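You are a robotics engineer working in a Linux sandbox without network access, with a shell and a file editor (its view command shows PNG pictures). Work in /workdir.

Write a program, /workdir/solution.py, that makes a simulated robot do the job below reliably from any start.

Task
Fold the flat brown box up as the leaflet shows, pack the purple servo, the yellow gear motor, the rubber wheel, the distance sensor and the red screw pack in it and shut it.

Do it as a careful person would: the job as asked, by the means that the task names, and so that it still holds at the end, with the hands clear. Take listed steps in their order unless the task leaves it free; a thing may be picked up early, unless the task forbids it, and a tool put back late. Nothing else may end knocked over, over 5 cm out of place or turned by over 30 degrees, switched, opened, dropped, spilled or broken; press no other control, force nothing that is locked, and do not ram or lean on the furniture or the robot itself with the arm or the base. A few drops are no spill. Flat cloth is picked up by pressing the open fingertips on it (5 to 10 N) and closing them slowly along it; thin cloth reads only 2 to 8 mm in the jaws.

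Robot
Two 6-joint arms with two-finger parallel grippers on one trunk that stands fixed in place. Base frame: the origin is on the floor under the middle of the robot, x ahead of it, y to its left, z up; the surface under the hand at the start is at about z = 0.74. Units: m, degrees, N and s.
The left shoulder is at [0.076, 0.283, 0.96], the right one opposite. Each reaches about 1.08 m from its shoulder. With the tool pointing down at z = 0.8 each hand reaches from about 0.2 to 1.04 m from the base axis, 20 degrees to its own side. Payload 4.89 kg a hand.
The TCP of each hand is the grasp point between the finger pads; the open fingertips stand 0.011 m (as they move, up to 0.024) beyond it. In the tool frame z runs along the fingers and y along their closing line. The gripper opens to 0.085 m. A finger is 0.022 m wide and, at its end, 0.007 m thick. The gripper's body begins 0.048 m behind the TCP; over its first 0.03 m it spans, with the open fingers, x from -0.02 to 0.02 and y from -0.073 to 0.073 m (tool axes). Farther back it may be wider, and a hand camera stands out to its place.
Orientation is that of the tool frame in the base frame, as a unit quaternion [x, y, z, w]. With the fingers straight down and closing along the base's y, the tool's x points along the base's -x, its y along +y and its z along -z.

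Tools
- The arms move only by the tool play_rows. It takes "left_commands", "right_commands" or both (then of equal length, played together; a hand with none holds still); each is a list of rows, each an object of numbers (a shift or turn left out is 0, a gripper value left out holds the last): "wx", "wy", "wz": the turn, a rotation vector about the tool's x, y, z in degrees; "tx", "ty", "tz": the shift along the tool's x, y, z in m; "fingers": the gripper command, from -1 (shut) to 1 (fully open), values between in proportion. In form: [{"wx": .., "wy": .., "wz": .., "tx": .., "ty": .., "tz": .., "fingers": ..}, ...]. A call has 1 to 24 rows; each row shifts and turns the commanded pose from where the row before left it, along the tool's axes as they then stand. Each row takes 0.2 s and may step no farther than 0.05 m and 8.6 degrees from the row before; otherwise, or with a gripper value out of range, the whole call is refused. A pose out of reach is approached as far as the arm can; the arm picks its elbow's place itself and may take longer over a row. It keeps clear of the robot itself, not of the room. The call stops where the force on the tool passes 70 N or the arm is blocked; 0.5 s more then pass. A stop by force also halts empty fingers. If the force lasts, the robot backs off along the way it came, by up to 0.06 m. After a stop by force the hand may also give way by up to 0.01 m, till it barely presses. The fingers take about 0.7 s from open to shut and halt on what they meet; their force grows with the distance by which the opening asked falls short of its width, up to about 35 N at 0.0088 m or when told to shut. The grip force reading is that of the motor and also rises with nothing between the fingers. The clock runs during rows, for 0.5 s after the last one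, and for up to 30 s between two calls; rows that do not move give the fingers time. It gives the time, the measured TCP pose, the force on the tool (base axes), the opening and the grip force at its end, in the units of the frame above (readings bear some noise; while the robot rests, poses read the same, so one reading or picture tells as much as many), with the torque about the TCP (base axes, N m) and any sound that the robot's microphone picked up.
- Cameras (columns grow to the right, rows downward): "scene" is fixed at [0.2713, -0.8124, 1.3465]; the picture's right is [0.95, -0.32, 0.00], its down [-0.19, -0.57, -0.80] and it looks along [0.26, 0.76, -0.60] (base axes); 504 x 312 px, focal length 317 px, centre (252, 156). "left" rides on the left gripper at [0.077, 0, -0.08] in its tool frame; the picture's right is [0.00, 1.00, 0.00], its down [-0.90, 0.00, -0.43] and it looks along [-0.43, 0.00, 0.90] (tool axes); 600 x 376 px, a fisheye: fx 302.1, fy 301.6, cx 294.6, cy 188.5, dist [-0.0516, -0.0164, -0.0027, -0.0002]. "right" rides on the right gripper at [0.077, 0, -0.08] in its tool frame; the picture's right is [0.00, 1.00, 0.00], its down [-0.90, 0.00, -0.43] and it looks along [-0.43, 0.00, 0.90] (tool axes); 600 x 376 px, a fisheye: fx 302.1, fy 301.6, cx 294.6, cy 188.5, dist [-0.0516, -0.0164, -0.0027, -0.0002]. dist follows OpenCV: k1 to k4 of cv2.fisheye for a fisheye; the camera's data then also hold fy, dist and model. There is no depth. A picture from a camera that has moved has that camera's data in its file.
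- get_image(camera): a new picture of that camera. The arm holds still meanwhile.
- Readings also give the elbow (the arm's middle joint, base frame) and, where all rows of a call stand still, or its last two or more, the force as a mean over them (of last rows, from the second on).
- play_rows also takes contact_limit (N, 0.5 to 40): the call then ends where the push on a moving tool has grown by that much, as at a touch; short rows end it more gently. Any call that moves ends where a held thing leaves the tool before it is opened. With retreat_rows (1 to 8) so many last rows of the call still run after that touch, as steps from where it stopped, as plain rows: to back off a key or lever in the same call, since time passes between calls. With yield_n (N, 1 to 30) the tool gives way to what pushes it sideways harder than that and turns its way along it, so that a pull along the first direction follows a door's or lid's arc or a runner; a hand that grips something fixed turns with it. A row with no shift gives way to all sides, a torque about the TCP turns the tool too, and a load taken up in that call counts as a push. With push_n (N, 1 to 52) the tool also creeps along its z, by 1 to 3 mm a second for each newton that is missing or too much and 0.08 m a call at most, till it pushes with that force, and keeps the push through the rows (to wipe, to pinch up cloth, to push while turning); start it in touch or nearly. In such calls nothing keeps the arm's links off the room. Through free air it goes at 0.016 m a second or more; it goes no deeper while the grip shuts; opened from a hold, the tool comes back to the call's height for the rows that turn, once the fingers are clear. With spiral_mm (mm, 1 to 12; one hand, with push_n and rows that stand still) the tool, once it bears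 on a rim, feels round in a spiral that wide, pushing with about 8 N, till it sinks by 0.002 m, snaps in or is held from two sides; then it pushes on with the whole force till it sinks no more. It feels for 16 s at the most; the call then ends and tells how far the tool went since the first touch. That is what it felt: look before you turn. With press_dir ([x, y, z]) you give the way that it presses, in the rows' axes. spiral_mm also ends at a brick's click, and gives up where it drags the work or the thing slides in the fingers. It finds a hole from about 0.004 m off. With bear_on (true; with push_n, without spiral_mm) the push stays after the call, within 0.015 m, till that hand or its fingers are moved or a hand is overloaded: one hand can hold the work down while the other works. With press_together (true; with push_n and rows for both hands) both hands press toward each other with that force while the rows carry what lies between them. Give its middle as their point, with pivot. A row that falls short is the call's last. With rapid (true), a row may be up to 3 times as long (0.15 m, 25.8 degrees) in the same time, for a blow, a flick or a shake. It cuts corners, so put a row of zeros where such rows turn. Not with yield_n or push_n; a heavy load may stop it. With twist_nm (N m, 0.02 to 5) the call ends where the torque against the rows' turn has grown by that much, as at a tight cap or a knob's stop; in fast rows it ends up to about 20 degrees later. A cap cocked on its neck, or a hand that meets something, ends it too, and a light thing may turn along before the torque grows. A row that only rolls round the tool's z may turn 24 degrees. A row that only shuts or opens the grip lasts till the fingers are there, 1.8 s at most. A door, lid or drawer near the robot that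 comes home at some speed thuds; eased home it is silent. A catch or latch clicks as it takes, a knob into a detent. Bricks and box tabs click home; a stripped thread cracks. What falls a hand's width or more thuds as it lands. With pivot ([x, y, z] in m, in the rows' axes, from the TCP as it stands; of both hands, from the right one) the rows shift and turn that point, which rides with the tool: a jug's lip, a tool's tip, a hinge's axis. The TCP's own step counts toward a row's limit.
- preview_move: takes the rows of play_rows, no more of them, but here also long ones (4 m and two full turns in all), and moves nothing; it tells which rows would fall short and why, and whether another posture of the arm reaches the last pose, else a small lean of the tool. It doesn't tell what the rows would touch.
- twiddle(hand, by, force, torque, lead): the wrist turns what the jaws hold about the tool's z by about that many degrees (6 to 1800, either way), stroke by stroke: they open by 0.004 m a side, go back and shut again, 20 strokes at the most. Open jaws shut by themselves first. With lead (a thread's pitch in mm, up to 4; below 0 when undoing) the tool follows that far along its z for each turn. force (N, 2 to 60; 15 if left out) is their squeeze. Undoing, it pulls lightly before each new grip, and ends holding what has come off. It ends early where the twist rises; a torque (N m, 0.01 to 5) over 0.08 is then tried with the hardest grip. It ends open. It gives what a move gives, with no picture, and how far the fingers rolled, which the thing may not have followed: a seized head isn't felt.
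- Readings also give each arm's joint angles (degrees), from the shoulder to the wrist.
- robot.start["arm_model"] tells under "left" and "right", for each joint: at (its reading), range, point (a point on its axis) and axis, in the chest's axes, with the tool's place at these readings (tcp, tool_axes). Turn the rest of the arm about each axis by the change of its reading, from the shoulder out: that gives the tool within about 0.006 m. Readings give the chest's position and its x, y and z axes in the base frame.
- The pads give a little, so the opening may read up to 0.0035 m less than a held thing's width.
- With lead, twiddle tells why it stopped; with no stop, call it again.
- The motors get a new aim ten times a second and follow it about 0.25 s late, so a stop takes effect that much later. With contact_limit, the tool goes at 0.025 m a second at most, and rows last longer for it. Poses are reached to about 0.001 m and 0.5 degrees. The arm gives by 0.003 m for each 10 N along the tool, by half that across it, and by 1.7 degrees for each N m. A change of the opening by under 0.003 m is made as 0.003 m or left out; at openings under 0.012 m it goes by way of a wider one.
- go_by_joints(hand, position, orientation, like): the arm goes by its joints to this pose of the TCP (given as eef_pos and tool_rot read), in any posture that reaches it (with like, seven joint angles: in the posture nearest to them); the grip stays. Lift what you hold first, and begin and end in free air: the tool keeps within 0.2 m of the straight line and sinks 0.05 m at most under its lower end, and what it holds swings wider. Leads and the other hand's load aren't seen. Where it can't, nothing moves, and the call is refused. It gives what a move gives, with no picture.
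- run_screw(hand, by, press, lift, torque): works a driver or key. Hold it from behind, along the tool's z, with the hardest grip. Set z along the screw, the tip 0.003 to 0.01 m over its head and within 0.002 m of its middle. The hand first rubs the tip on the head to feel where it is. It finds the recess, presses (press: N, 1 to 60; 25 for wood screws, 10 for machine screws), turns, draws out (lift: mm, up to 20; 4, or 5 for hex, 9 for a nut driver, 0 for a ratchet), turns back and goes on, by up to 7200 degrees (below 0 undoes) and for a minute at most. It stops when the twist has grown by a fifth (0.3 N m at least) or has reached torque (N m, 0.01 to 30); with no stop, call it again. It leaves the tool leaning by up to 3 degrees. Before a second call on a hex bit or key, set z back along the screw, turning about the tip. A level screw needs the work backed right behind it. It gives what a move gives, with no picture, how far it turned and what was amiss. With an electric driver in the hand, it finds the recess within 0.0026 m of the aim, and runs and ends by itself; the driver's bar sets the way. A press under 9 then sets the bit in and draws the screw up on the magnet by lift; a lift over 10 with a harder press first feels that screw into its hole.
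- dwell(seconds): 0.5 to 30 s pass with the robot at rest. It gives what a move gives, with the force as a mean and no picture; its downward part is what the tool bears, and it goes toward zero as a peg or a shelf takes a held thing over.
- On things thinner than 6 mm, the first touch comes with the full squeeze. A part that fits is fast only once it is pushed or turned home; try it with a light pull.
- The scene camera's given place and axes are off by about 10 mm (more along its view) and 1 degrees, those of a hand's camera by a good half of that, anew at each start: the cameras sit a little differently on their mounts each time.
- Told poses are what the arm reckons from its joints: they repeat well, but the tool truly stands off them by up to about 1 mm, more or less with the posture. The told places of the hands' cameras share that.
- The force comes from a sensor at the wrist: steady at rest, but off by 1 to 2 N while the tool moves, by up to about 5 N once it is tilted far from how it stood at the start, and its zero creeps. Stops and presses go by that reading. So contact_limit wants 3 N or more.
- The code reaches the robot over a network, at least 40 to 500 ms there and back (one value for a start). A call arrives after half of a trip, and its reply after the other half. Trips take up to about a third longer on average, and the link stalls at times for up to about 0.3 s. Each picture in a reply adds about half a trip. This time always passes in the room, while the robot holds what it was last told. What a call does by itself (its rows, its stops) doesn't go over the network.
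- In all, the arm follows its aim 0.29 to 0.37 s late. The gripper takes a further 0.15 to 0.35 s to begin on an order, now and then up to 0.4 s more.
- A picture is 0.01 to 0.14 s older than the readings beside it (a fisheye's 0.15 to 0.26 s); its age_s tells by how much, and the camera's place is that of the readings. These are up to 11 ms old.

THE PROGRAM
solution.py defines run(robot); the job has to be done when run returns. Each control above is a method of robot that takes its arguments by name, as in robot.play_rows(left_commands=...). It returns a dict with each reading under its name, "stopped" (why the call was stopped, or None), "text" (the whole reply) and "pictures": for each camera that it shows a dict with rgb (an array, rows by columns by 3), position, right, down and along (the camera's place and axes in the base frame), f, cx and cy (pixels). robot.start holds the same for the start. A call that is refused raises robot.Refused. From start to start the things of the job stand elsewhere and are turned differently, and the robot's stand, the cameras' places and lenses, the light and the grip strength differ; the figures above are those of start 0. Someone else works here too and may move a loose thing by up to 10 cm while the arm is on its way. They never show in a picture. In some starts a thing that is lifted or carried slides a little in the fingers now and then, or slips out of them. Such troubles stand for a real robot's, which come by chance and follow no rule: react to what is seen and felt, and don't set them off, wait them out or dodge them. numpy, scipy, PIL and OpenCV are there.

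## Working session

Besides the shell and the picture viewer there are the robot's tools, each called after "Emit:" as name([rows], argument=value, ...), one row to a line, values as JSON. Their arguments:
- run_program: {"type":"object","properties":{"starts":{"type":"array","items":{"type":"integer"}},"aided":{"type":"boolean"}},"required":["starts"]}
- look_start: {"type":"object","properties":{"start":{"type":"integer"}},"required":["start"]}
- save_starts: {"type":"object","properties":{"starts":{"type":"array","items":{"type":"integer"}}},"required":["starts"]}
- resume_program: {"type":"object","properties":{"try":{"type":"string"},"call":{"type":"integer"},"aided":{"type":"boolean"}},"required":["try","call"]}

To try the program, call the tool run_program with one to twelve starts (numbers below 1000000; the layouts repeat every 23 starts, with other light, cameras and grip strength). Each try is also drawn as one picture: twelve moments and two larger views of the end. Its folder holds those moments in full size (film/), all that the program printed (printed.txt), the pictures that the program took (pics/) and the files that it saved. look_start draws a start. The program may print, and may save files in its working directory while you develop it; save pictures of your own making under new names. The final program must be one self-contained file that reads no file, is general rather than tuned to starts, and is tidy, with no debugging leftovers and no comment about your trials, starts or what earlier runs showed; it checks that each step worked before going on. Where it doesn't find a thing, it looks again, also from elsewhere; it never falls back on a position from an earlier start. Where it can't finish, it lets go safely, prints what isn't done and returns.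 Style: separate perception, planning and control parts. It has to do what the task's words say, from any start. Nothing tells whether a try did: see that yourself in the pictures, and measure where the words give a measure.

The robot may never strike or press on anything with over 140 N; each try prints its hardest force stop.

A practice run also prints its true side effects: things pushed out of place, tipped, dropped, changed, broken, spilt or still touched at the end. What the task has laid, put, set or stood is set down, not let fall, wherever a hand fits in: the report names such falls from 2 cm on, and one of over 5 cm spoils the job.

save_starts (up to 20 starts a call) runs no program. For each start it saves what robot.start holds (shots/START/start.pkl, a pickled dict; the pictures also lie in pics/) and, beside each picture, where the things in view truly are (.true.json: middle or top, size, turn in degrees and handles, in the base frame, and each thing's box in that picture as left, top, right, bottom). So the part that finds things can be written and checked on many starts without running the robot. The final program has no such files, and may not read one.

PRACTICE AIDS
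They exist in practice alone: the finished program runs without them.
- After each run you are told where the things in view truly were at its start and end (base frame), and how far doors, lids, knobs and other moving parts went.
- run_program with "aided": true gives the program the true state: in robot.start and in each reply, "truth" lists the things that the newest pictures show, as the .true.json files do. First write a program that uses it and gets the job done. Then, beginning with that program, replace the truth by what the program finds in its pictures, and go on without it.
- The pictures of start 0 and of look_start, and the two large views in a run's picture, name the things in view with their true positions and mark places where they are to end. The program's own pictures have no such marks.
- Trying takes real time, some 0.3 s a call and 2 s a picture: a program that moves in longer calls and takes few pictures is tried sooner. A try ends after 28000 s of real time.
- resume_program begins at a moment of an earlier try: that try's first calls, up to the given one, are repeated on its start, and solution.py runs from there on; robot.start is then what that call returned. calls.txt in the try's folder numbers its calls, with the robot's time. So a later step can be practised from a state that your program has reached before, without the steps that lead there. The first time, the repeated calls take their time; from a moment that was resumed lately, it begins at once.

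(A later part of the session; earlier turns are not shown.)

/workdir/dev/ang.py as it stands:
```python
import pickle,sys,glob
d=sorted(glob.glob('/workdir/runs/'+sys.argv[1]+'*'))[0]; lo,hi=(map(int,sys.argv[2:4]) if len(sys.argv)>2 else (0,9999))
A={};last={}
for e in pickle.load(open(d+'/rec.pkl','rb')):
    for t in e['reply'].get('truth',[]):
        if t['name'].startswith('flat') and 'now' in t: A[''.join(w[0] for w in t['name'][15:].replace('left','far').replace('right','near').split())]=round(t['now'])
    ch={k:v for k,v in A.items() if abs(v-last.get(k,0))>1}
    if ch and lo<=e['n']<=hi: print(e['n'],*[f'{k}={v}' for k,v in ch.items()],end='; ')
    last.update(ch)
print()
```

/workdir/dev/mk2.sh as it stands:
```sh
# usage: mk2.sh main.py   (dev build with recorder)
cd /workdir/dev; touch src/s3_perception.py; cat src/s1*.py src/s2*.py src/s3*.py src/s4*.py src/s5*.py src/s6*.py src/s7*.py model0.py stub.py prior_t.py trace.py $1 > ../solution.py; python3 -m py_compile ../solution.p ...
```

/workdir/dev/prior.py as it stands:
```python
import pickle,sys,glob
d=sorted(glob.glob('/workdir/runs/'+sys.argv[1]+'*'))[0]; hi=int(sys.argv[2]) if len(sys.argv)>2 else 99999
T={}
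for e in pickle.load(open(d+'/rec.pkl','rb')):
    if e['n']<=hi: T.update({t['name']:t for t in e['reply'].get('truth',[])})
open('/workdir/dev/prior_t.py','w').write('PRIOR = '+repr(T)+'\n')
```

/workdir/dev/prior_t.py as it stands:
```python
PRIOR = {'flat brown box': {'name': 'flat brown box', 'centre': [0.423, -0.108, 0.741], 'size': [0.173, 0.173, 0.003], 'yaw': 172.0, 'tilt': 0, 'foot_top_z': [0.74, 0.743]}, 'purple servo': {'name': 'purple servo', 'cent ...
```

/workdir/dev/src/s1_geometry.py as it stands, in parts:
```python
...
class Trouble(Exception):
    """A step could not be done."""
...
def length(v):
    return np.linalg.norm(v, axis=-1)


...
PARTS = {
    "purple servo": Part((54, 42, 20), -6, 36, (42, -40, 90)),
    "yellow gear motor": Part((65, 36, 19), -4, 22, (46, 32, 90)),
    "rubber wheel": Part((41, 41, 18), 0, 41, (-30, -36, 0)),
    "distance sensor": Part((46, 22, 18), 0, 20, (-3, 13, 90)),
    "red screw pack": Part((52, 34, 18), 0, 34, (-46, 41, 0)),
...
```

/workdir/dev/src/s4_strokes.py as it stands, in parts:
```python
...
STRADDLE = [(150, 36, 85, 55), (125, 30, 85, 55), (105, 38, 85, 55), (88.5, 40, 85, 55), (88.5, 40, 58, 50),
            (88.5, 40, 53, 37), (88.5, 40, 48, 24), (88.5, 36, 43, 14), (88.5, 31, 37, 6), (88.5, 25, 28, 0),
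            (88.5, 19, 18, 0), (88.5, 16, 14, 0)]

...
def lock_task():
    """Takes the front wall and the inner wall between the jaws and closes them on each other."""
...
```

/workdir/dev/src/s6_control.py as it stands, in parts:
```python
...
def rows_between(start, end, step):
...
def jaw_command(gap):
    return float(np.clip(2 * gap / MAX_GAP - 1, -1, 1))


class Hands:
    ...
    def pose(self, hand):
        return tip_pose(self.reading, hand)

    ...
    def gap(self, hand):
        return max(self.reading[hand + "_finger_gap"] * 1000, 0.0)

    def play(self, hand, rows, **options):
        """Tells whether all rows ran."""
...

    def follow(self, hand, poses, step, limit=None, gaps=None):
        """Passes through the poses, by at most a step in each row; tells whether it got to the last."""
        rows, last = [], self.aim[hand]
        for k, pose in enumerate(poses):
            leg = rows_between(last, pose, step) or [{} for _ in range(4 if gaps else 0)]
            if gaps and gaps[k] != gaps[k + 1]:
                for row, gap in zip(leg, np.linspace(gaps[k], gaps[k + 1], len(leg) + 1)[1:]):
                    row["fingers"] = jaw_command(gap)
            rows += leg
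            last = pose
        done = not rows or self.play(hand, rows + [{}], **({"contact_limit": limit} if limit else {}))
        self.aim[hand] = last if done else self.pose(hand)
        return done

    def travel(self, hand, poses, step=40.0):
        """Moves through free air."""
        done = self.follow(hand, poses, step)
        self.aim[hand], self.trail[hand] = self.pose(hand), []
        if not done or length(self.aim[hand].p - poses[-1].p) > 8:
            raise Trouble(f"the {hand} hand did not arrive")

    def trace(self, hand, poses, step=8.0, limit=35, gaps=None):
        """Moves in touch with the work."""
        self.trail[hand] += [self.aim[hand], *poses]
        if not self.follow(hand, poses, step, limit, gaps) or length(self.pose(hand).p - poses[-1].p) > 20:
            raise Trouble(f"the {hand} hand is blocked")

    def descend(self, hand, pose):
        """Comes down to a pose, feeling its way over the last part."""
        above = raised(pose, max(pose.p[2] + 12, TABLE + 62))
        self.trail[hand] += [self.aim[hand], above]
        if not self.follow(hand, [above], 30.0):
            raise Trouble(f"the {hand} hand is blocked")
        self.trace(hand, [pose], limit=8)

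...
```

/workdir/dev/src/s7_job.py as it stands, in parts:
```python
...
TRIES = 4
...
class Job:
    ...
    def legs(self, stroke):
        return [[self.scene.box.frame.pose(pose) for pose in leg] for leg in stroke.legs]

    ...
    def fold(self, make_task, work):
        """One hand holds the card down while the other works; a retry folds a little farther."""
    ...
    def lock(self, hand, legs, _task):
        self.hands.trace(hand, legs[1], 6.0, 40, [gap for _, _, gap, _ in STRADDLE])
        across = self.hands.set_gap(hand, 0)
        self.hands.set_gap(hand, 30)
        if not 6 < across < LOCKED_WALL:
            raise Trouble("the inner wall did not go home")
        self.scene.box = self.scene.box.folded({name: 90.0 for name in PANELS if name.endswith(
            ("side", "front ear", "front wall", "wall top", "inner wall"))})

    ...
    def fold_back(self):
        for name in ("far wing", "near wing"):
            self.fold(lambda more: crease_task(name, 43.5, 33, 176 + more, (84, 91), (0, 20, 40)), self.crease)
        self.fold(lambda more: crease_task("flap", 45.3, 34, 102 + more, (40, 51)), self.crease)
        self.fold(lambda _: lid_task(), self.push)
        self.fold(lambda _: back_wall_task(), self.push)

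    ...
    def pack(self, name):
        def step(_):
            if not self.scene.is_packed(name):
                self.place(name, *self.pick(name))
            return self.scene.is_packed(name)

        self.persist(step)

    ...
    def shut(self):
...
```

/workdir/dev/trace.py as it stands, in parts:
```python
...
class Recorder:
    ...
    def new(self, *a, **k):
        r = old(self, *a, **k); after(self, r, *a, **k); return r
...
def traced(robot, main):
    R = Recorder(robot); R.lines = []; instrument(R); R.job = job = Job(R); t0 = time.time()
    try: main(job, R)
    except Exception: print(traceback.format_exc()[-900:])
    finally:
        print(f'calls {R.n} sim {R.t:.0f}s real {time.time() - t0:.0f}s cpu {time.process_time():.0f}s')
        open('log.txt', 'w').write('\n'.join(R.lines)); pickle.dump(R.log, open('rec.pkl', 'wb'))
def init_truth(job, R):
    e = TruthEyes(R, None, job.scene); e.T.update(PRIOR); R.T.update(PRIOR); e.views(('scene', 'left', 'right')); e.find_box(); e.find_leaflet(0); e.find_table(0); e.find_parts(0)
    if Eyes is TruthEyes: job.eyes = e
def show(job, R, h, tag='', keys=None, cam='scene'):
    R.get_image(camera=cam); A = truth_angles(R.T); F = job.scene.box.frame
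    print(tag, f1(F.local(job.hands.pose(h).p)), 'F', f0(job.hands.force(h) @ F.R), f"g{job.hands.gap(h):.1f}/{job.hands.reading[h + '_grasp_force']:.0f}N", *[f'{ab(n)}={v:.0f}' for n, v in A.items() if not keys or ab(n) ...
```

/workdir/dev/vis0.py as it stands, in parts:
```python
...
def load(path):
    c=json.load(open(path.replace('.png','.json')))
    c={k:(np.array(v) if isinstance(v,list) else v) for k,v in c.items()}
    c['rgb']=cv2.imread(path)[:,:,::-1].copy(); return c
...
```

Emit:
resume_program(try="043_start0", call=89, aided=true)

```text
start 0: the program ran to its end; ended at 444 s after 203 calls; force stops 0; side effects: none; picture: runs/044_start0/film.png
truly, at the start (base frame, m): flat brown box middle [0.423, -0.108, 0.741], turned 172.0 degrees; purple servo middle [0.495, 0.162, 0.75], turned 114.0 degrees; flat brown box inside top [0.423, -0.11, 0.743], turned 172.0 degrees; yellow gear motor middle [0.727, 0.214, 0.749], turned 131.0 degrees; rubber wheel middle [0.597, 0.21, 0.749], turned 67.0 degrees; distance sensor middle [0.707, 0.032, 0.749], turned -121.0 degrees; red screw pack middle [0.629, -0.004, 0.749], turned 67.0 degrees; box leaflet middle [0.817, -0.257, 0.873], turned -87.0 degrees; flat brown box left back ear middle [0.519, -0.235, 0.741], turned to 0.0 degrees (shut 90.0, open 0.0); flat brown box left side middle [0.535, -0.124, 0.741], turned to -0.0 degrees (shut 90.0, open 0.0); flat brown box left lid wing middle [0.494, -0.345, 0.741], turned to 0.0 degrees (shut 90.0, open 0.0); flat brown box left front ear middle [0.551, -0.013, 0.741], turned to -0.0 degrees (shut 90.0, open 0.0); flat brown box back wall middle [0.407, -0.221, 0.741], turned to -0.0 degrees (shut 90.0, open 0.0); flat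 brown box lid middle [0.392, -0.327, 0.741], turned to 0.0 degrees (shut 90.0, open 0.0); flat brown box inner wall middle [0.447, 0.063, 0.741], turned to -0.0 degrees (shut 90.0, open 0.0); flat brown box lid flap middle [0.378, -0.43, 0.741], turned to 0.0 degrees (shut 90.0, open 0.0)
truly, at the end (base frame, m): flat brown box middle [0.431, -0.112, 0.741], turned 173.0 degrees; purple servo middle [0.495, 0.162, 0.75], turned 114.0 degrees; flat brown box inside top [0.431, -0.113, 0.743], turned 173.0 degrees; yellow gear motor middle [0.727, 0.214, 0.749], turned 131.0 degrees; rubber wheel middle [0.597, 0.21, 0.749], turned 67.0 degrees; distance sensor middle [0.707, 0.032, 0.749], turned -121.0 degrees; red screw pack middle [0.629, -0.004, 0.749], turned 67.0 degrees; flat brown box inner wall middle [0.443, -0.018, 0.799], turned to 38.0 degrees (shut 90.0, open 0.0); flat brown box wall top middle [0.446, 0.007, 0.785], turned to 66.7 degrees (shut 90.0, open 0.0); flat brown box front wall middle [0.444, -0.009, 0.762], turned to 49.6 degrees (shut 90.0, open 0.0); flat brown box left front ear middle [0.504, -0.032, 0.772], turned to 79.6 degrees (shut 90.0, open 0.0); flat brown box right back ear middle [0.358, -0.195, 0.772], turned to 73.5 degrees (shut 90.0, open 0.0); flat brown box right front ear middle [0.381, -0.017, 0.772], turned to 80.4 degrees (shut 90.0, open 0.0); flat brown box left back ear middle [0.483, -0.21, 0.772], turned to 73.4 degrees (shut 90.0, open 0.0); flat brown box right side middle [0.342, -0.101, 0.768], turned to 81.8 degrees (shut 90.0, open 0.0); flat brown box back wall middle [0.417, -0.224, 0.742], turned to 0.3 degrees (shut 90.0, open 0.0)
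truly, parts that move: flat brown box left back ear turns from 90 (shut) to 0 (open) degrees: 0 at the start, -42.3 to 143.8 on the way, 73.4 at the end; flat brown box left side turns from 90 (shut) to 0 (open) degrees: -0 at the start, -0 to 151.9 on the way, 80.9 at the end; flat brown box left lid wing turns from 90 (shut) to 0 (open) degrees: 0 at the start, 0 to 0 on the way, 0 at the end; flat brown box left front ear turns from 90 (shut) to 0 (open) degrees: -0 at the start, -42.3 to 143.1 on the way, 79.6 at the end; flat brown box back wall turns from 90 (shut) to 0 (open) degrees: -0 at the start, -0 to 0.5 on the way, 0.3 at the end; flat brown box lid turns from 90 (shut) to 0 (open) degrees: 0 at the start, -0.5 to 0 on the way, -0.4 at the end; flat brown box inner wall turns from 90 (shut) to 0 (open) degrees: -0 at the start, -0 to 66 on the way, 38 at the end; flat brown box lid flap turns from 90 (shut) to 0 (open) degrees: 0 at the start, 0 to 0 on the way, 0 at the end
=0 iw=43 wt=97 fw=88 ffe=90 ns=75 nfe=90
9 True 0.7,78.7,23.3 F -2,-0,8 g20.4/8N fs=91 fw=0 iw=62 wt=98 fw=89 ffe=90 ns=75 nfe=90
10 True 0.8,78.8,23.2 F -2,-2,13 g20.4/19N fs=91 fw=0 iw=63 wt=97 fw=89 ffe=90 ns=75 nfe=90
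20.1
shut 0.7,78.9,23.2 F -2,-1,16 g20.1/34N fs=91 fw=0 iw=65 wt=95 fw=89 ffe=90 ns=75 nfe=90
#161 397s BAD fw=49 @431,-112,-7.1
0 True -0.7,89.7,57.7 F -2,5,1 g85.3/0N fs=81 fw=0 iw=36 wt=67 fw=49 ffe=79 ns=82 nfe=80
1 True -0.8,69.6,66.0 F -2,6,1 g85.3/0N fs=81 fw=0 iw=34 wt=62 fw=65 ffe=84 ns=80 nfe=83
2 True -0.1,53.7,68.4 F -2,9,1 g85.3/0N fs=81 fw=0 iw=32 wt=51 fw=87 ffe=100 ns=80 nfe=99
3 True 0.1,66.4,60.2 F -0,7,2 g58.8/1N fs=81 fw=0 iw=32 wt=49 fw=88 ffe=94 ns=81 nfe=92
4 True -0.1,64.7,53.7 F -1,6,-1 g54.1/1N fs=81 fw=0 iw=32 wt=49 fw=88 ffe=93 ns=81 nfe=93
5 True 0.4,65.6,48.3 F -0,4,0 g48.3/0N fs=81 fw=0 iw=41 wt=50 fw=88 ffe=93 ns=82 nfe=93
  185 l 3r 0.9,66.4,41.9 F -1,2,3 g43.5 stopped in row 3 (le stopped in row 3 (left hand): the held thing left the tool; the comman
6 False 0.9,66.4,41.9 F -1,2,3 g43.5/1N fs=81 fw=0 iw=56 wt=50 fw=90 ffe=94 ns=84 nfe=94
  187 l 3r 0.2,69.8,34.6 F -2,3,1 g38.4 stopped in row 3 (le stopped in row 3 (left hand): the held thing left the tool; the comman
7 False 0.2,69.8,34.6 F -2,3,1 g38.4/4N fs=81 fw=0 iw=65 wt=60 fw=89 ffe=91 ns=86 nfe=91
  189 l 3r 0.2,74.5,25.6 F 1,1,-0 g28.9 stopped in row 3 (le stopped in row 3 (left hand): the held thing left the tool; the comman
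8 False 0.2,74.5,25.6 F 1,1,-0 g28.9/2N fs=81 fw=0 iw=55 wt=91 fw=89 ffe=90 ns=89 nfe=90
9 True 0.3,77.7,23.9 F -2,-2,13 g21.1/10N fs=81 fw=0 iw=61 wt=97 fw=90 ffe=90 ns=90 nfe=90
10 True 0.3,78.9,24.0 F -5,-3,18 g20.4/20N fs=81 fw=0 iw=63 wt=97 fw=89 ffe=90 ns=90 nfe=90
20.1
shut 0.4,78.9,24.0 F -5,-1,19 g20.1/34N fs=90 fw=0 iw=64 wt=96 fw=89 ffe=90 ns=90 nfe=90
#203 444s BAD fw=50 @431,-112,-7.0
#203 TROUBLE it did not hold
Traceback (most recent call last):
  File "solution.py", line 1238, in traced
    try: main(job, R)
         ~~~~^^^^^^^^
  File "solution.py", line 1261, in main
    job.fold_ears(); job.fold_front()
                     ~~~~~~~~~~~~~~^^
  File "solution.py", line 1043, in fold_front
    self.fold(lambda _: lock_task(), self.lock)
    ~~~~~~~~~^^^^^^^^^^^^^^^^^^^^^^^^^^^^^^^^^^
  File "solution.py", line 992, in fold
    self.persist(step)
    ~~~~~~~~~~~~^^^^^^
  File "solution.py", line 912, in persist
    raise Trouble(reason)
<run_path>.Trouble: it did not hold

calls 203 sim 444s real 376s cpu 12s
```

```bash
cd /workdir/dev; head -24 ../runs/044_start0/printed.txt | cut -c1-120; python3 ang.py 044 0 135; grep -m1 "held thing" ../runs/044_start0/log.txt; sed -n '/ 14[0-9] /p' ../runs/044_start0/log.txt | cut -c1-100; ls ../runs/044_start0/pics | tail -32 | grep png
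```

```text
#21 176s ffe=76 @426,-110,-7.3
#39 208s nfe=74 @427,-110,-7.3
#57 242s fbe=74 @427,-110,-7.4
#75 278s nbe=74 @428,-111,-7.3
#97 315s fw=6 wt=66 @429,-111,-7.3
#119 351s fw=48 @430,-112,-7.3
0 True -0.5,89.6,57.6 F -2,5,1 g85.3/0N fs=75 fw=0 iw=2 wt=54 fw=47 ffe=76 ns=75 nfe=74
1 True -0.3,69.9,65.7 F -1,6,-0 g85.3/1N fs=74 fw=0 iw=2 wt=54 fw=64 ffe=81 ns=75 nfe=80
2 True -0.4,53.6,67.7 F -1,9,-0 g85.3/1N fs=74 fw=0 iw=2 wt=52 fw=87 ffe=98 ns=75 nfe=99
3 True -0.5,66.6,60.2 F -1,6,2 g58.5/1N fs=76 fw=0 iw=2 wt=53 fw=87 ffe=98 ns=75 nfe=98
4 True -0.6,65.6,53.6 F -1,4,2 g52.4/1N fs=80 fw=0 iw=4 wt=65 fw=89 ffe=105 ns=75 nfe=105
5 True -0.2,65.9,49.2 F 0,3,3 g47.9/0N fs=85 fw=0 iw=8 wt=75 fw=90 ffe=109 ns=75 nfe=108
6 True -0.1,67.6,41.6 F -0,1,3 g43.2/1N fs=91 fw=0 iw=9 wt=93 fw=88 ffe=99 ns=75 nfe=97
7 True 0.1,69.7,34.6 F -1,-0,6 g38.4/3N fs=92 fw=0 iw=31 wt=90 fw=89 ffe=95 ns=75 nfe=90
  147 l 3r -0.1,74.2,28.5 F -0,1,-2 g29.6 stopped in row 3 ( stopped in row 3 (left hand): the held thing left the tool;
8 False -0.1,74.2,28.5 F -0,1,-2 g29.6/4N fs=91 fw=0 iw=43 wt=97 fw=88 ffe=90 ns=75 nfe=90
9 True 0.7,78.7,23.3 F -2,-0,8 g20.4/8N fs=91 fw=0 iw=62 wt=98 fw=89 ffe=90 ns=75 nfe=90
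10 True 0.8,78.8,23.2 F -2,-2,13 g20.4/19N fs=91 fw=0 iw=63 wt=97 fw=89 ffe=90 ns=75 nfe=90
20.1
shut 0.7,78.9,23.2 F -2,-1,16 g20.1/34N fs=91 fw=0 iw=65 wt=95 fw=89 ffe=90 ns=75 nfe=90
#161 397s BAD fw=49 @431,-112,-7.1
0 True -0.7,89.7,57.7 F -2,5,1 g85.3/0N fs=81 fw=0 iw=36 wt=67 fw=49 ffe=79 ns=82 nfe=80
1 True -0.8,69.6,66.0 F -2,6,1 g85.3/0N fs=81 fw=0 iw=34 wt=62 fw=65 ffe=84 ns=80 nfe=83
2 True -0.1,53.7,68.4 F -2,9,1 g85.3/0N fs=81 fw=0 iw=32 wt=51 fw=87 ffe=100 ns=80 nfe=99
1 fs=82 ns=82 nfe=-35 nbe=-35 ffe=-33 fbe=-32; 19 ffe=76; 37 nfe=74; 55 fs=78 fbe=74; 73 ns=79 nbe=74; 95 fw=6 wt=66 iw=3; 117 fs=75 ns=75 fw=48 wt=54; 134 nfe=80 ffe=81 fw=64; 
  147 l 3r -0.1,74.2,28.5 F -0,1,-2 g29.6 stopped in row 3 (left hand): the held thing left the tool; the commanded pose is now the measured one
  141 l 3r -0.2,65.9,49.2 F 0,3,3 g47.9 
  143 l 3r -0.1,67.6,41.6 F -0,1,3 g43.2 
  145 l 3r 0.1,69.7,34.6 F -1,-0,6 g38.4 
  147 l 3r -0.1,74.2,28.5 F -0,1,-2 g29.6 stopped in row 3 (left hand): the held thing left the tool
  149 l 3r 0.7,78.7,23.3 F -2,-0,8 g20.4 
288_right.png
295_scene.png
297_scene.png
299_scene.png
301_scene.png
303_scene.png
305_scene.png
307_scene.png
309_scene.png
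311_scene.png
313_scene.png
315_scene.png
317_right.png
322_scene.png
323_left.png
324_right.png
```

```bash
cd /workdir/dev
python3 - <<'EOF'
p='/workdir/dev/src/s4_strokes.py'; s=open(p).read()
s=s.replace("""(88.5, 36, 43, 14), (88.5, 31, 37, 6), (88.5, 25, 28, 0),
            (88.5, 19, 18, 0), (88.5, 16, 14, 0)]""","""(88.5, 36, 43, 14), (88.5, 33, 37, 6), (88.5, 29, 28, 0),
            (88.5, 29, 19, 0), (88.5, 30, 13, 0)]""")
open(p,'w').write(s)
p='/workdir/dev/src/s7_job.py'; s=open(p).read()
s=s.replace("""        self.hands.trace(hand, legs[1], 6.0, 40, [gap for _, _, gap, _ in STRADDLE])
""","""        for pose, (_, _, gap, _) in zip(legs[1], STRADDLE[1:]):
            self.hands.squeeze_along(hand, pose, gap)
""")
open(p,'w').write(s)
p='/workdir/dev/src/s6_control.py'; s=open(p).read()
a=s.index("    def follow("); b=s.index("    def travel(")
s=s[:a]+'''    def follow(self, hand, poses, step, limit=None, gap=None):
        """Passes through the poses, by at most a step in each row; tells whether it got to the last."""
        rows = [row for a, b in itertools.pairwise([self.aim[hand], *poses]) for row in rows_between(a, b, step)]
        if gap is not None and abs(gap - self.gap(hand)) > 2:
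            rows += [{} for _ in range(3 - len(rows))]
            for row, opening in zip(rows, np.linspace(self.gap(hand), gap, len(rows) + 1)[1:]):
                row["fingers"] = jaw_command(opening)
        done = not rows or self.play(hand, rows + [{}], **({"contact_limit": limit} if limit else {}))
        self.aim[hand] = poses[-1] if done and poses else self.pose(hand)
        return done

'''+s[b:]
s=s.replace("def trace(self, hand, poses, step=8.0, limit=35, gaps=None):","def trace(self, hand, poses, step=8.0, limit=35):").replace("self.follow(hand, poses, step, limit, gaps) or","self.follow(hand, poses, step, limit) or")
s=s.replace('''    def descend(self''','''    def squeeze_along(self, hand, pose, gap):
        """Moves while the jaws close. Card that gives way between them ends a call, so it goes on after that."""
        self.trail[hand] += [self.aim[hand], pose]
        for _ in range(3):
            self.follow(hand, [pose], 6.0, 40, gap)
            if length(self.pose(hand).p - pose.p) < 6:
                return
        raise Trouble(f"the {hand} hand is blocked")

    def descend(self''')
open(p,'w').write(s)
EOF
cat > m_x.py <<'EOF'
Eyes = TruthEyes
def main(job, R):
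    init_truth(job, R); H = job.hands
    global TRIES; TRIES = 2
    job.fold(lambda _: lock_task(), job.lock); job.fold_back()
    for name in PARTS: job.pack(name)
    job.shut()
def run(robot): traced(robot, main)
EOF
python3 prior.py 044 119; python3 - <<'EOF'
exec(open('/workdir/dev/prior_t.py').read()); print(list(PRIOR))
EOF
sh mk2.sh m_x.py; grep -n "" ../runs/044_start0/calls.txt | sed -n '205,210p'
```

```text
['flat brown box', 'purple servo', 'flat brown box inside', 'yellow gear motor', 'rubber wheel', 'distance sensor', 'red screw pack', 'flat brown box left side', 'flat brown box right side', 'flat brown box right front ear', 'flat brown box right back ear', 'flat brown box left front ear', 'flat brown box left back ear', 'flat brown box front wall', 'flat brown box back wall', 'flat brown box wall top', 'flat brown box inner wall', 'flat brown box left lid wing', 'flat brown box right lid wing']
205:205 351.4 s play_rows
206:206 351.5 s get_image
207:207 351.6 s get_image
208:208 351.6 s get_image
209:209 357.1 s play_rows
210:210 358.4 s play_rows
```

```bash
cd /workdir/dev; cat > prior.py <<'EOF'
import pickle,sys,glob
T={}
for arg in sys.argv[1:]:
    run,_,hi=arg.partition(':'); d=sorted(glob.glob('/workdir/runs/'+run+'*'))[0]
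    for e in pickle.load(open(d+'/rec.pkl','rb')):
        if e['n']<=int(hi or 99999): T.update({t['name']:t for t in e['reply'].get('truth',[])})
open('/workdir/dev/prior_t.py','w').write('PRIOR = '+repr(T)+'\n'); print(len(T),'box leaflet' in T)
EOF
python3 prior.py 039:35 044:119; sh mk2.sh m_x.py
```

```text
22 True
```

Emit:
resume_program(try="044_start0", call=208, aided=true)

```text
start 0: the program ran to its end; ended at 496 s after 76 calls; force stops 0; side effects: none; picture: runs/045_start0/film.png
truly, at the start (base frame, m): flat brown box middle [0.423, -0.108, 0.741], turned 172.0 degrees; purple servo middle [0.495, 0.162, 0.75], turned 114.0 degrees; flat brown box inside top [0.423, -0.11, 0.743], turned 172.0 degrees; yellow gear motor middle [0.727, 0.214, 0.749], turned 131.0 degrees; rubber wheel middle [0.597, 0.21, 0.749], turned 67.0 degrees; distance sensor middle [0.707, 0.032, 0.749], turned -121.0 degrees; red screw pack middle [0.629, -0.004, 0.749], turned 67.0 degrees; box leaflet middle [0.817, -0.257, 0.873], turned -87.0 degrees; flat brown box left back ear middle [0.519, -0.235, 0.741], turned to 0.0 degrees (shut 90.0, open 0.0); flat brown box left side middle [0.535, -0.124, 0.741], turned to -0.0 degrees (shut 90.0, open 0.0); flat brown box left lid wing middle [0.494, -0.345, 0.741], turned to 0.0 degrees (shut 90.0, open 0.0); flat brown box left front ear middle [0.551, -0.013, 0.741], turned to -0.0 degrees (shut 90.0, open 0.0); flat brown box back wall middle [0.407, -0.221, 0.741], turned to -0.0 degrees (shut 90.0, open 0.0); flat brown box lid middle [0.392, -0.327, 0.741], turned to 0.0 degrees (shut 90.0, open 0.0); flat brown box inner wall middle [0.447, 0.063, 0.741], turned to -0.0 degrees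 (shut 90.0, open 0.0); flat brown box lid flap middle [0.378, -0.43, 0.741], turned to 0.0 degrees (shut 90.0, open 0.0)
truly, at the end (base frame, m): flat brown box middle [0.43, -0.114, 0.741], turned 173.0 degrees; purple servo middle [0.495, 0.162, 0.75], turned 114.0 degrees; flat brown box inside top [0.43, -0.116, 0.743], turned 173.0 degrees; yellow gear motor middle [0.727, 0.214, 0.749], turned 131.0 degrees; rubber wheel middle [0.597, 0.21, 0.749], turned 67.0 degrees; distance sensor middle [0.707, 0.032, 0.749], turned -121.0 degrees; red screw pack middle [0.629, -0.004, 0.749], turned 67.0 degrees; flat brown box left back ear middle [0.482, -0.213, 0.772], turned to 73.3 degrees (shut 90.0, open 0.0); flat brown box inner wall middle [0.442, -0.017, 0.804], turned to 34.7 degrees (shut 90.0, open 0.0); flat brown box wall top middle [0.444, 0.005, 0.785], turned to 59.3 degrees (shut 90.0, open 0.0); flat brown box left side middle [0.521, -0.125, 0.768], turned to 80.8 degrees (shut 90.0, open 0.0); flat brown box left front ear middle [0.502, -0.034, 0.772], turned to 79.5 degrees (shut 90.0, open 0.0); flat brown box left lid wing middle [0.507, -0.349, 0.742], turned to 0.0 degrees (shut 90.0, open 0.0); box leaflet middle [0.817, -0.257, 0.873], turned -87.0 degrees; flat brown box front wall middle [0.442, -0.011, 0.762], turned to 49.6 degrees (shut 90.0, open 0.0); flat brown box back wall middle [0.417, -0.227, 0.742], turned to 0.0 degrees (shut 90.0, open 0.0)
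truly, parts that move: flat brown box left back ear turns from 90 (shut) to 0 (open) degrees: 0 at the start, -32 to 143.8 on the way, 73.3 at the end; flat brown box left side turns from 90 (shut) to 0 (open) degrees: -0 at the start, -0 to 91.5 on the way, 80.8 at the end; flat brown box left lid wing turns from 90 (shut) to 0 (open) degrees: 0 at the start, 0 to 0 on the way, 0 at the end; flat brown box left front ear turns from 90 (shut) to 0 (open) degrees: -0 at the start, -33.3 to 143.1 on the way, 79.5 at the end; flat brown box back wall turns from 90 (shut) to 0 (open) degrees: -0 at the start, -0 to 0.7 on the way, 0 at the end; flat brown box lid turns from 90 (shut) to 0 (open) degrees: 0 at the start, -0.3 to 0 on the way, -0 at the end; flat brown box inner wall turns from 90 (shut) to 0 (open) degrees: -0 at the start, -0 to 67.5 on the way, 34.7 at the end; flat brown box lid flap turns from 90 (shut) to 0 (open) degrees: 0 at the start, 0 to 0 on the way, 0 at the end
#27 TROUBLE the inner wall did not go home
  60 l 4r -0.3,74.2,30.3 F -1,-1,3 g31.3 stopped in row 2 (l stopped in row 2 (left hand): the held thing left the tool; the comman
#64 TROUBLE the inner wall did not go home
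#76 TROUBLE the inner wall did not go home
Traceback (most recent call last):
  File "solution.py", line 1245, in traced
    try: main(job, R)
         ~~~~^^^^^^^^
  File "solution.py", line 1260, in main
    job.fold(lambda _: lock_task(), job.lock); job.fold_back()
    ~~~~~~~~^^^^^^^^^^^^^^^^^^^^^^^^^^^^^^^^^
  File "solution.py", line 998, in fold
    self.persist(step)
    ~~~~~~~~~~~~^^^^^^
  File "solution.py", line 918, in persist
    raise Trouble(reason)
<run_path>.Trouble: the inner wall did not go home

calls 76 sim 496s real 130s cpu 2s
```

```bash
cd /workdir/dev; sed -n '10,28p' ../runs/045_start0/log.txt | cut -c1-100; python3 - <<'EOF'
from PIL import Image
a=Image.open('/workdir/runs/044_start0/pics/317_right.png').convert('RGB'); b=Image.open('/workdir/runs/044_start0/pics/315_scene.png').convert('RGB')
b=b.crop((150,80,350,205)).resize((1000,625),Image.LANCZOS); a=a.resize((1200,752),Image.LANCZOS)
W=Image.new('RGB',(1200,1377)); W.paste(a,(0,0)); W.paste(b,(0,752)); W.save('/tmp/m.png')
EOF
```

```text
  15 l 6r -1.3,89.4,57.2 F -2,5,1 g85.3 
  16 l 5r -0.8,69.7,65.0 F -2,6,1 g85.3 
  17 l 4r -0.5,53.9,66.9 F -3,9,1 g85.3 
  18 l 4r -0.4,66.7,59.5 F -1,6,2 g58.5 
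  19 l 4r -0.2,64.6,53.7 F -1,4,1 g54.4 
  20 l 4r -0.0,64.7,48.5 F 0,2,4 g48.3 
  21 l 4r -0.6,66.8,39.8 F -1,2,2 g44.9 
  22 l 4r -0.4,70.0,35.1 F 0,3,5 g38.8 
  23 l 4r 0.0,74.2,29.7 F 1,1,2 g29.6 
  24 l 4r -0.4,78.8,29.5 F 1,1,2 g20.7 
  25 l 4r -0.2,79.9,29.5 F 2,-3,-2 g18.4 
  26 l 1r -0.3,80.1,29.6 F 1,-2,-2 g18.0 
  27 l 1r -0.9,80.6,30.9 F -1,-2,1 g29.9 
#27 TROUBLE the inner wall did not go home
  28 l 1r -0.2,81.7,30.6 F -1,-0,1 g45.2 
  29 l 24r -1.9,114.3,130.3 F -2,5,1 g45.6 
  30 l 1r -1.9,114.3,130.3 F -2,5,0 g45.6 
  31 r 14r -3.0,-52.0,134.2 F -0,-1,-1 g0.0 
  33 l 9r -48.8,307.8,329.2 F -0,-0,-0 g45.6 
```

View /tmp/m.png

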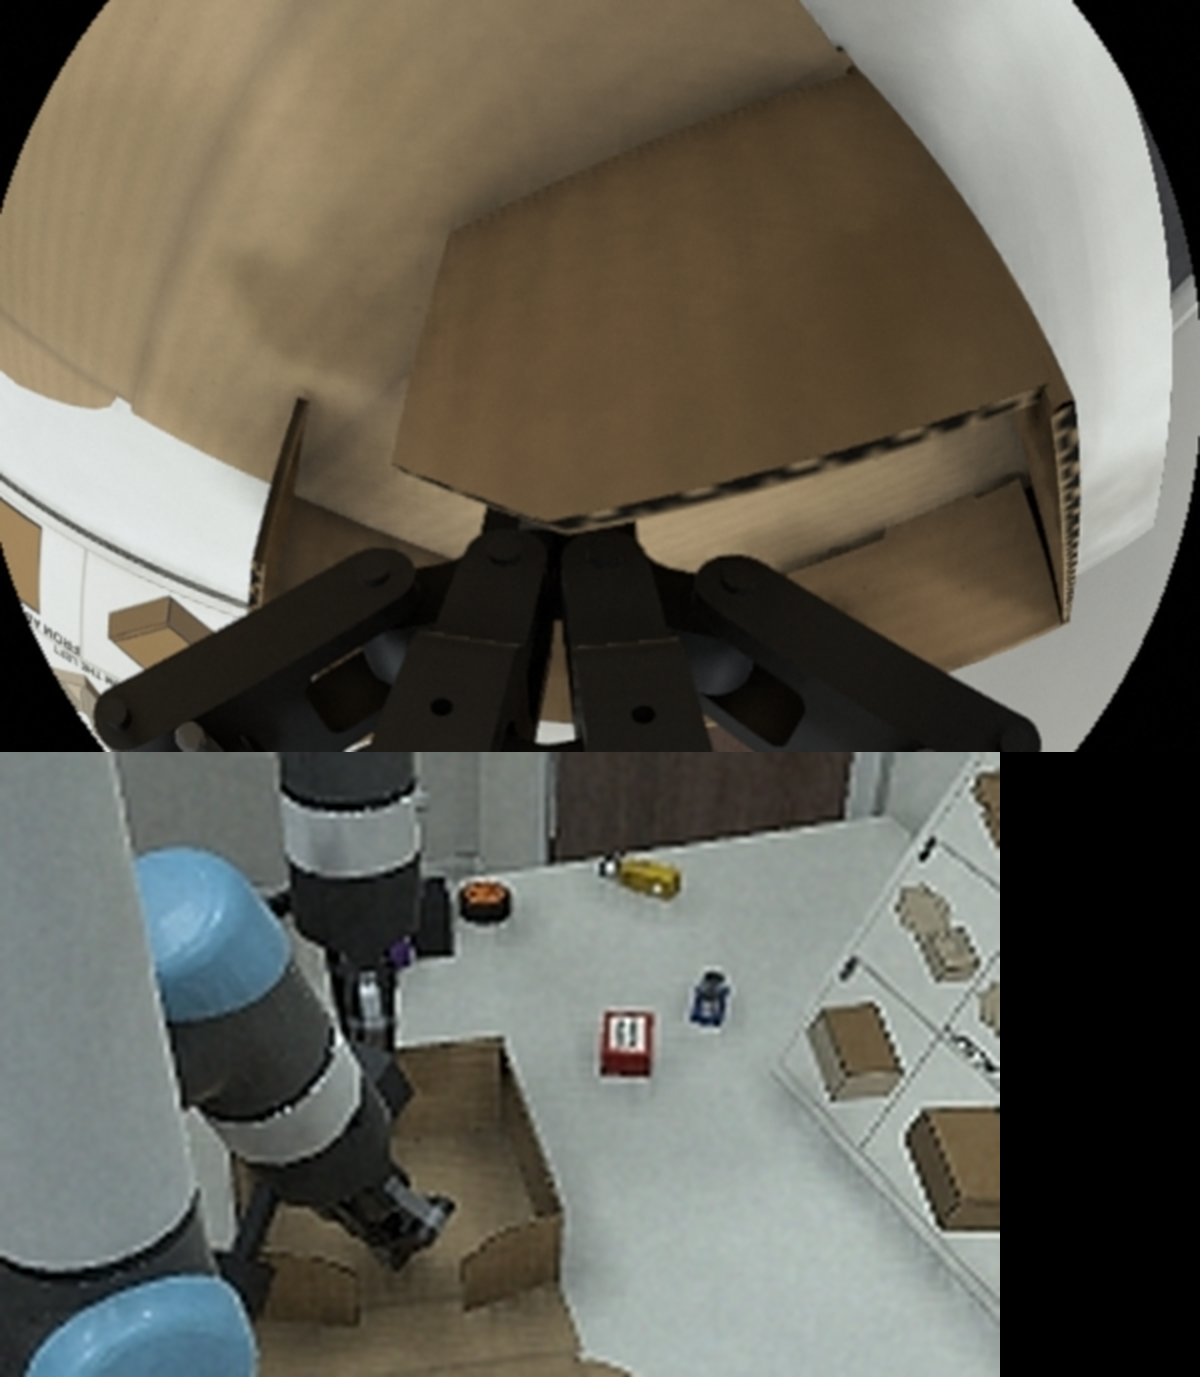

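```bash
cd /workdir/dev; python3 - <<'EOF'
import pickle,json,glob
T={}
for e in pickle.load(open('../runs/039_start0/rec.pkl','rb')):
    if e['n']<=35: T.update({t['name']:t for t in e['reply'].get('truth',[])})
for n in ('inner wall','wall top','front wall','left front ear','left side','inside'):
    print({k:v for k,v in T['flat brown box '+n].items() if k not in('box','name')})
T={}
for e in pickle.load(open('../runs/044_start0/rec.pkl','rb')):
    if 150<=e['n']<=156:
        for t in e['reply'].get('truth',[]):
            if t['name'][15:] in ('inner wall','wall top','front wall'): print(e['n'],t['name'][15:],{k:v for k,v in t.items() if k in('centre','pivot','now','foot_top_z')})
EOF
```

```text
{'centre': [0.447, 0.063, 0.741], 'handles': [[0.45, 0.081, 0.741]], 'moves': 'turns', 'axis': [0.99, -0.14, 0.0], 'pivot': [0.443, 0.037, 0.741], 'now': -0.0, 'shut_open': [90.0, 0.0]}
{'centre': [0.443, 0.033, 0.741], 'moves': 'turns', 'axis': [0.99, -0.14, 0.0], 'pivot': [0.442, 0.03, 0.741], 'now': -0.0, 'shut_open': [90.0, 0.0]}
{'centre': [0.439, 0.004, 0.741], 'moves': 'turns', 'axis': [0.99, -0.14, 0.0], 'pivot': [0.435, -0.023, 0.741], 'now': -0.0, 'shut_open': [90.0, 0.0]}
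{'centre': [0.551, -0.013, 0.741], 'handles': [[0.543, 0.011, 0.741]], 'moves': 'turns', 'axis': [0.99, -0.14, 0.0], 'pivot': [0.547, -0.042, 0.741], 'now': -0.0, 'shut_open': [90.0, 0.0]}
{'centre': [0.535, -0.124, 0.741], 'moves': 'turns', 'axis': [-0.14, -0.99, 0.0], 'pivot': [0.509, -0.12, 0.741], 'now': -0.0, 'shut_open': [90.0, 0.0]}
{'top': [0.423, -0.11, 0.743], 'size': [0.146, 0.136], 'yaw': 172.0}
150 wall top {'centre': [0.441, -0.028, 0.794], 'pivot': [0.442, -0.025, 0.794], 'now': 97.5}
150 inner wall {'centre': [0.44, -0.041, 0.769], 'pivot': [0.441, -0.031, 0.794], 'now': 62.0}
150 front wall {'centre': [0.441, -0.025, 0.768], 'pivot': [0.441, -0.026, 0.741], 'now': 88.9}
152 wall top {'centre': [0.441, -0.028, 0.794], 'pivot': [0.442, -0.025, 0.794], 'now': 96.7}
152 inner wall {'centre': [0.44, -0.041, 0.769], 'pivot': [0.441, -0.031, 0.794], 'now': 63.2}
152 front wall {'centre': [0.442, -0.025, 0.768], 'pivot': [0.441, -0.026, 0.741], 'now': 88.9}
154 wall top {'centre': [0.441, -0.028, 0.794], 'pivot': [0.442, -0.025, 0.794], 'now': 95.3}
154 inner wall {'centre': [0.44, -0.041, 0.769], 'pivot': [0.441, -0.031, 0.794], 'now': 65.2}
154 front wall {'centre': [0.442, -0.025, 0.768], 'pivot': [0.442, -0.026, 0.741], 'now': 88.9}
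```

```bash
cd /workdir/dev
python3 - <<'EOF'
p='/workdir/dev/src/s4_strokes.py'; s=open(p).read()
s=s.replace("""(88.5, 36, 43, 14), (88.5, 33, 37, 6), (88.5, 29, 28, 0),
            (88.5, 29, 19, 0), (88.5, 30, 13, 0)]""","""(88.5, 36, 43, 14), (88.5, 33, 37, 4), (93.5, 35, 35, -15),
            (93.5, 35, 24, -15), (93, 35, 12, -15), (88.5, 29, 9, 0)]""")
open(p,'w').write(s)
EOF
cat > m_x.py <<'EOF'
Eyes = TruthEyes
def main(job, R):
    init_truth(job, R); H = job.hands
    global TRIES; TRIES = 1
    old = H.squeeze_along
    def sq(hand, pose, gap):
        old(hand, pose, gap)
        if gap < 40: show(job, R, hand, f'{gap}', 'fw wt iw fs ns ffe nfe', 'right')
    H.squeeze_along = sq
    job.fold(lambda _: lock_task(), job.lock); TRIES = 2; job.fold_back()
    for name in PARTS: job.pack(name)
    job.shut()
def run(robot): traced(robot, main)
EOF
sh mk2.sh m_x.py
```

```text
(no output)
```

Emit:
resume_program(try="044_start0", call=208, aided=true)

```text
start 0: the program ran to its end; ended at 429 s after 47 calls; force stops 0; side effects: none; picture: runs/046_start0/film.png
truly, at the start (base frame, m): flat brown box middle [0.423, -0.108, 0.741], turned 172.0 degrees; purple servo middle [0.495, 0.162, 0.75], turned 114.0 degrees; flat brown box inside top [0.423, -0.11, 0.743], turned 172.0 degrees; yellow gear motor middle [0.727, 0.214, 0.749], turned 131.0 degrees; rubber wheel middle [0.597, 0.21, 0.749], turned 67.0 degrees; distance sensor middle [0.707, 0.032, 0.749], turned -121.0 degrees; red screw pack middle [0.629, -0.004, 0.749], turned 67.0 degrees; box leaflet middle [0.817, -0.257, 0.873], turned -87.0 degrees; flat brown box left back ear middle [0.519, -0.235, 0.741], turned to 0.0 degrees (shut 90.0, open 0.0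); flat brown box left side middle [0.535, -0.124, 0.741], turned to -0.0 degrees (shut 90.0, open 0.0); flat brown box left lid wing middle [0.494, -0.345, 0.741], turned to 0.0 degrees (shut 90.0, open 0.0); flat brown box left front ear middle [0.551, -0.013, 0.741], turned to -0.0 degrees (shut 90.0, open 0.0); flat brown box back wall middle [0.407, -0.221, 0.741], turned to -0.0 degrees (shut 90.0, open 0.0); flat brown box lid middle [0.392, -0.327, 0.741], turned to 0.0 degrees (shut 90.0, open 0.0); flat brown box inner wall middle [0.447, 0.063, 0.741], turned to -0.0 degrees (shut 90.0, open 0.0); flat brown box lid flap middle [0.378, -0.43, 0.741], turned to 0.0 degrees (shut 90.0, open 0.0)
truly, at the end (base frame, m): flat brown box middle [0.43, -0.112, 0.741], turned 173.0 degrees; purple servo middle [0.495, 0.162, 0.75], turned 114.0 degrees; flat brown box inside top [0.43, -0.114, 0.743], turned 173.0 degrees; yellow gear motor middle [0.727, 0.214, 0.749], turned 131.0 degrees; rubber wheel middle [0.597, 0.21, 0.749], turned 67.0 degrees; distance sensor middle [0.707, 0.032, 0.749], turned -121.0 degrees; red screw pack middle [0.629, -0.004, 0.749], turned 67.0 degrees; flat brown box left back ear middle [0.481, -0.211, 0.772], turned to 73.3 degrees (shut 90.0, open 0.0); flat brown box inner wall middle [0.442, -0.017, 0.801], turned to 36.1 degrees (shut 90.0, open 0.0); flat brown box wall top middle [0.445, 0.007, 0.785], turned to 63.6 degrees (shut 90.0, open 0.0); flat brown box left side middle [0.52, -0.123, 0.768], turned to 80.8 degrees (shut 90.0, open 0.0); flat brown box left front ear middle [0.503, -0.032, 0.772], turned to 79.4 degrees (shut 90.0, open 0.0); flat brown box left lid wing middle [0.504, -0.348, 0.742], turned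 to 0.0 degrees (shut 90.0, open 0.0); box leaflet middle [0.817, -0.257, 0.873], turned -87.0 degrees; flat brown box front wall middle [0.443, -0.009, 0.762], turned to 49.3 degrees (shut 90.0, open 0.0); flat brown box back wall middle [0.416, -0.225, 0.742], turned to 0.1 degrees (shut 90.0, open 0.0)
truly, parts that move: flat brown box left back ear turns from 90 (shut) to 0 (open) degrees: 0 at the start, 0 to 73.5 on the way, 73.3 at the end; flat brown box left side turns from 90 (shut) to 0 (open) degrees: -0 at the start, -0 to 91.5 on the way, 80.8 at the end; flat brown box left lid wing turns from 90 (shut) to 0 (open) degrees: 0 at the start, 0 to 0 on the way, 0 at the end; flat brown box left front ear turns from 90 (shut) to 0 (open) degrees: -0 at the start, -0 to 108.4 on the way, 79.4 at the end; flat brown box back wall turns from 90 (shut) to 0 (open) degrees: -0 at the start, -0 to 0.7 on the way, 0.1 at the end; flat brown box lid turns from 90 (shut) to 0 (open) degrees: 0 at the start, -0.1 to 0 on the way, -0.1 at the end; flat brown box inner wall turns from 90 (shut) to 0 (open) degrees: -0 at the start, -0 to 66.4 on the way, 36.1 at the end; flat brown box lid flap turns from 90 (shut) to 0 (open) degrees: 0 at the start, 0 to 0 on the way, 0 at the end
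37 1.3,69.2,38.1 F -1,1,9 g38.4/4N fs=92 fw=0 iw=38 wt=80 fw=90 ffe=100 ns=75 nfe=91
35 1.3,77.2,31.4 F -1,2,3 g35.7/3N fs=90 fw=0 iw=45 wt=98 fw=89 ffe=90 ns=75 nfe=90
24 0.9,81.3,33.1 F 1,0,3 g25.5/6N fs=90 fw=0 iw=58 wt=97 fw=89 ffe=90 ns=75 nfe=90
12 0.9,82.9,35.3 F -0,-10,-2 g21.1/30N fs=90 fw=0 iw=66 wt=95 fw=89 ffe=90 ns=75 nfe=90
#33 TROUBLE the left hand is blocked
#47 TROUBLE the left hand is blocked
Traceback (most recent call last):
  File "solution.py", line 1245, in traced
    try: main(job, R)
         ~~~~^^^^^^^^
  File "solution.py", line 1265, in main
    job.fold(lambda _: lock_task(), job.lock); TRIES = 2; job.fold_back()
    ~~~~~~~~^^^^^^^^^^^^^^^^^^^^^^^^^^^^^^^^^
  File "solution.py", line 998, in fold
    self.persist(step)
    ~~~~~~~~~~~~^^^^^^
  File "solution.py", line 918, in persist
    raise Trouble(reason)
<run_path>.Trouble: the left hand is blocked

calls 47 sim 429s real 86s cpu 2s
```

```bash
cd /workdir/dev
python3 - <<'EOF'
p='/workdir/dev/src/s4_strokes.py'; s=open(p).read()
s=s.replace("""(88.5, 36, 43, 14), (88.5, 33, 37, 4), (93.5, 35, 35, -15),
            (93.5, 35, 24, -15), (93, 35, 12, -15), (88.5, 29, 9, 0)]""","""(88.5, 36, 44, 14), (88.5, 28, 44, 5), (88.5, 12, 44, 0),
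            (88.5, 12, 34, 0), (88.5, 12, 24, 0), (88.5, 12, 13, 0)]""")
open(p,'w').write(s)
EOF
sed -i 's/if gap < 40: show/if gap < 45: show/' m_x.py; sh mk2.sh m_x.py
```

```text
(no output)
```

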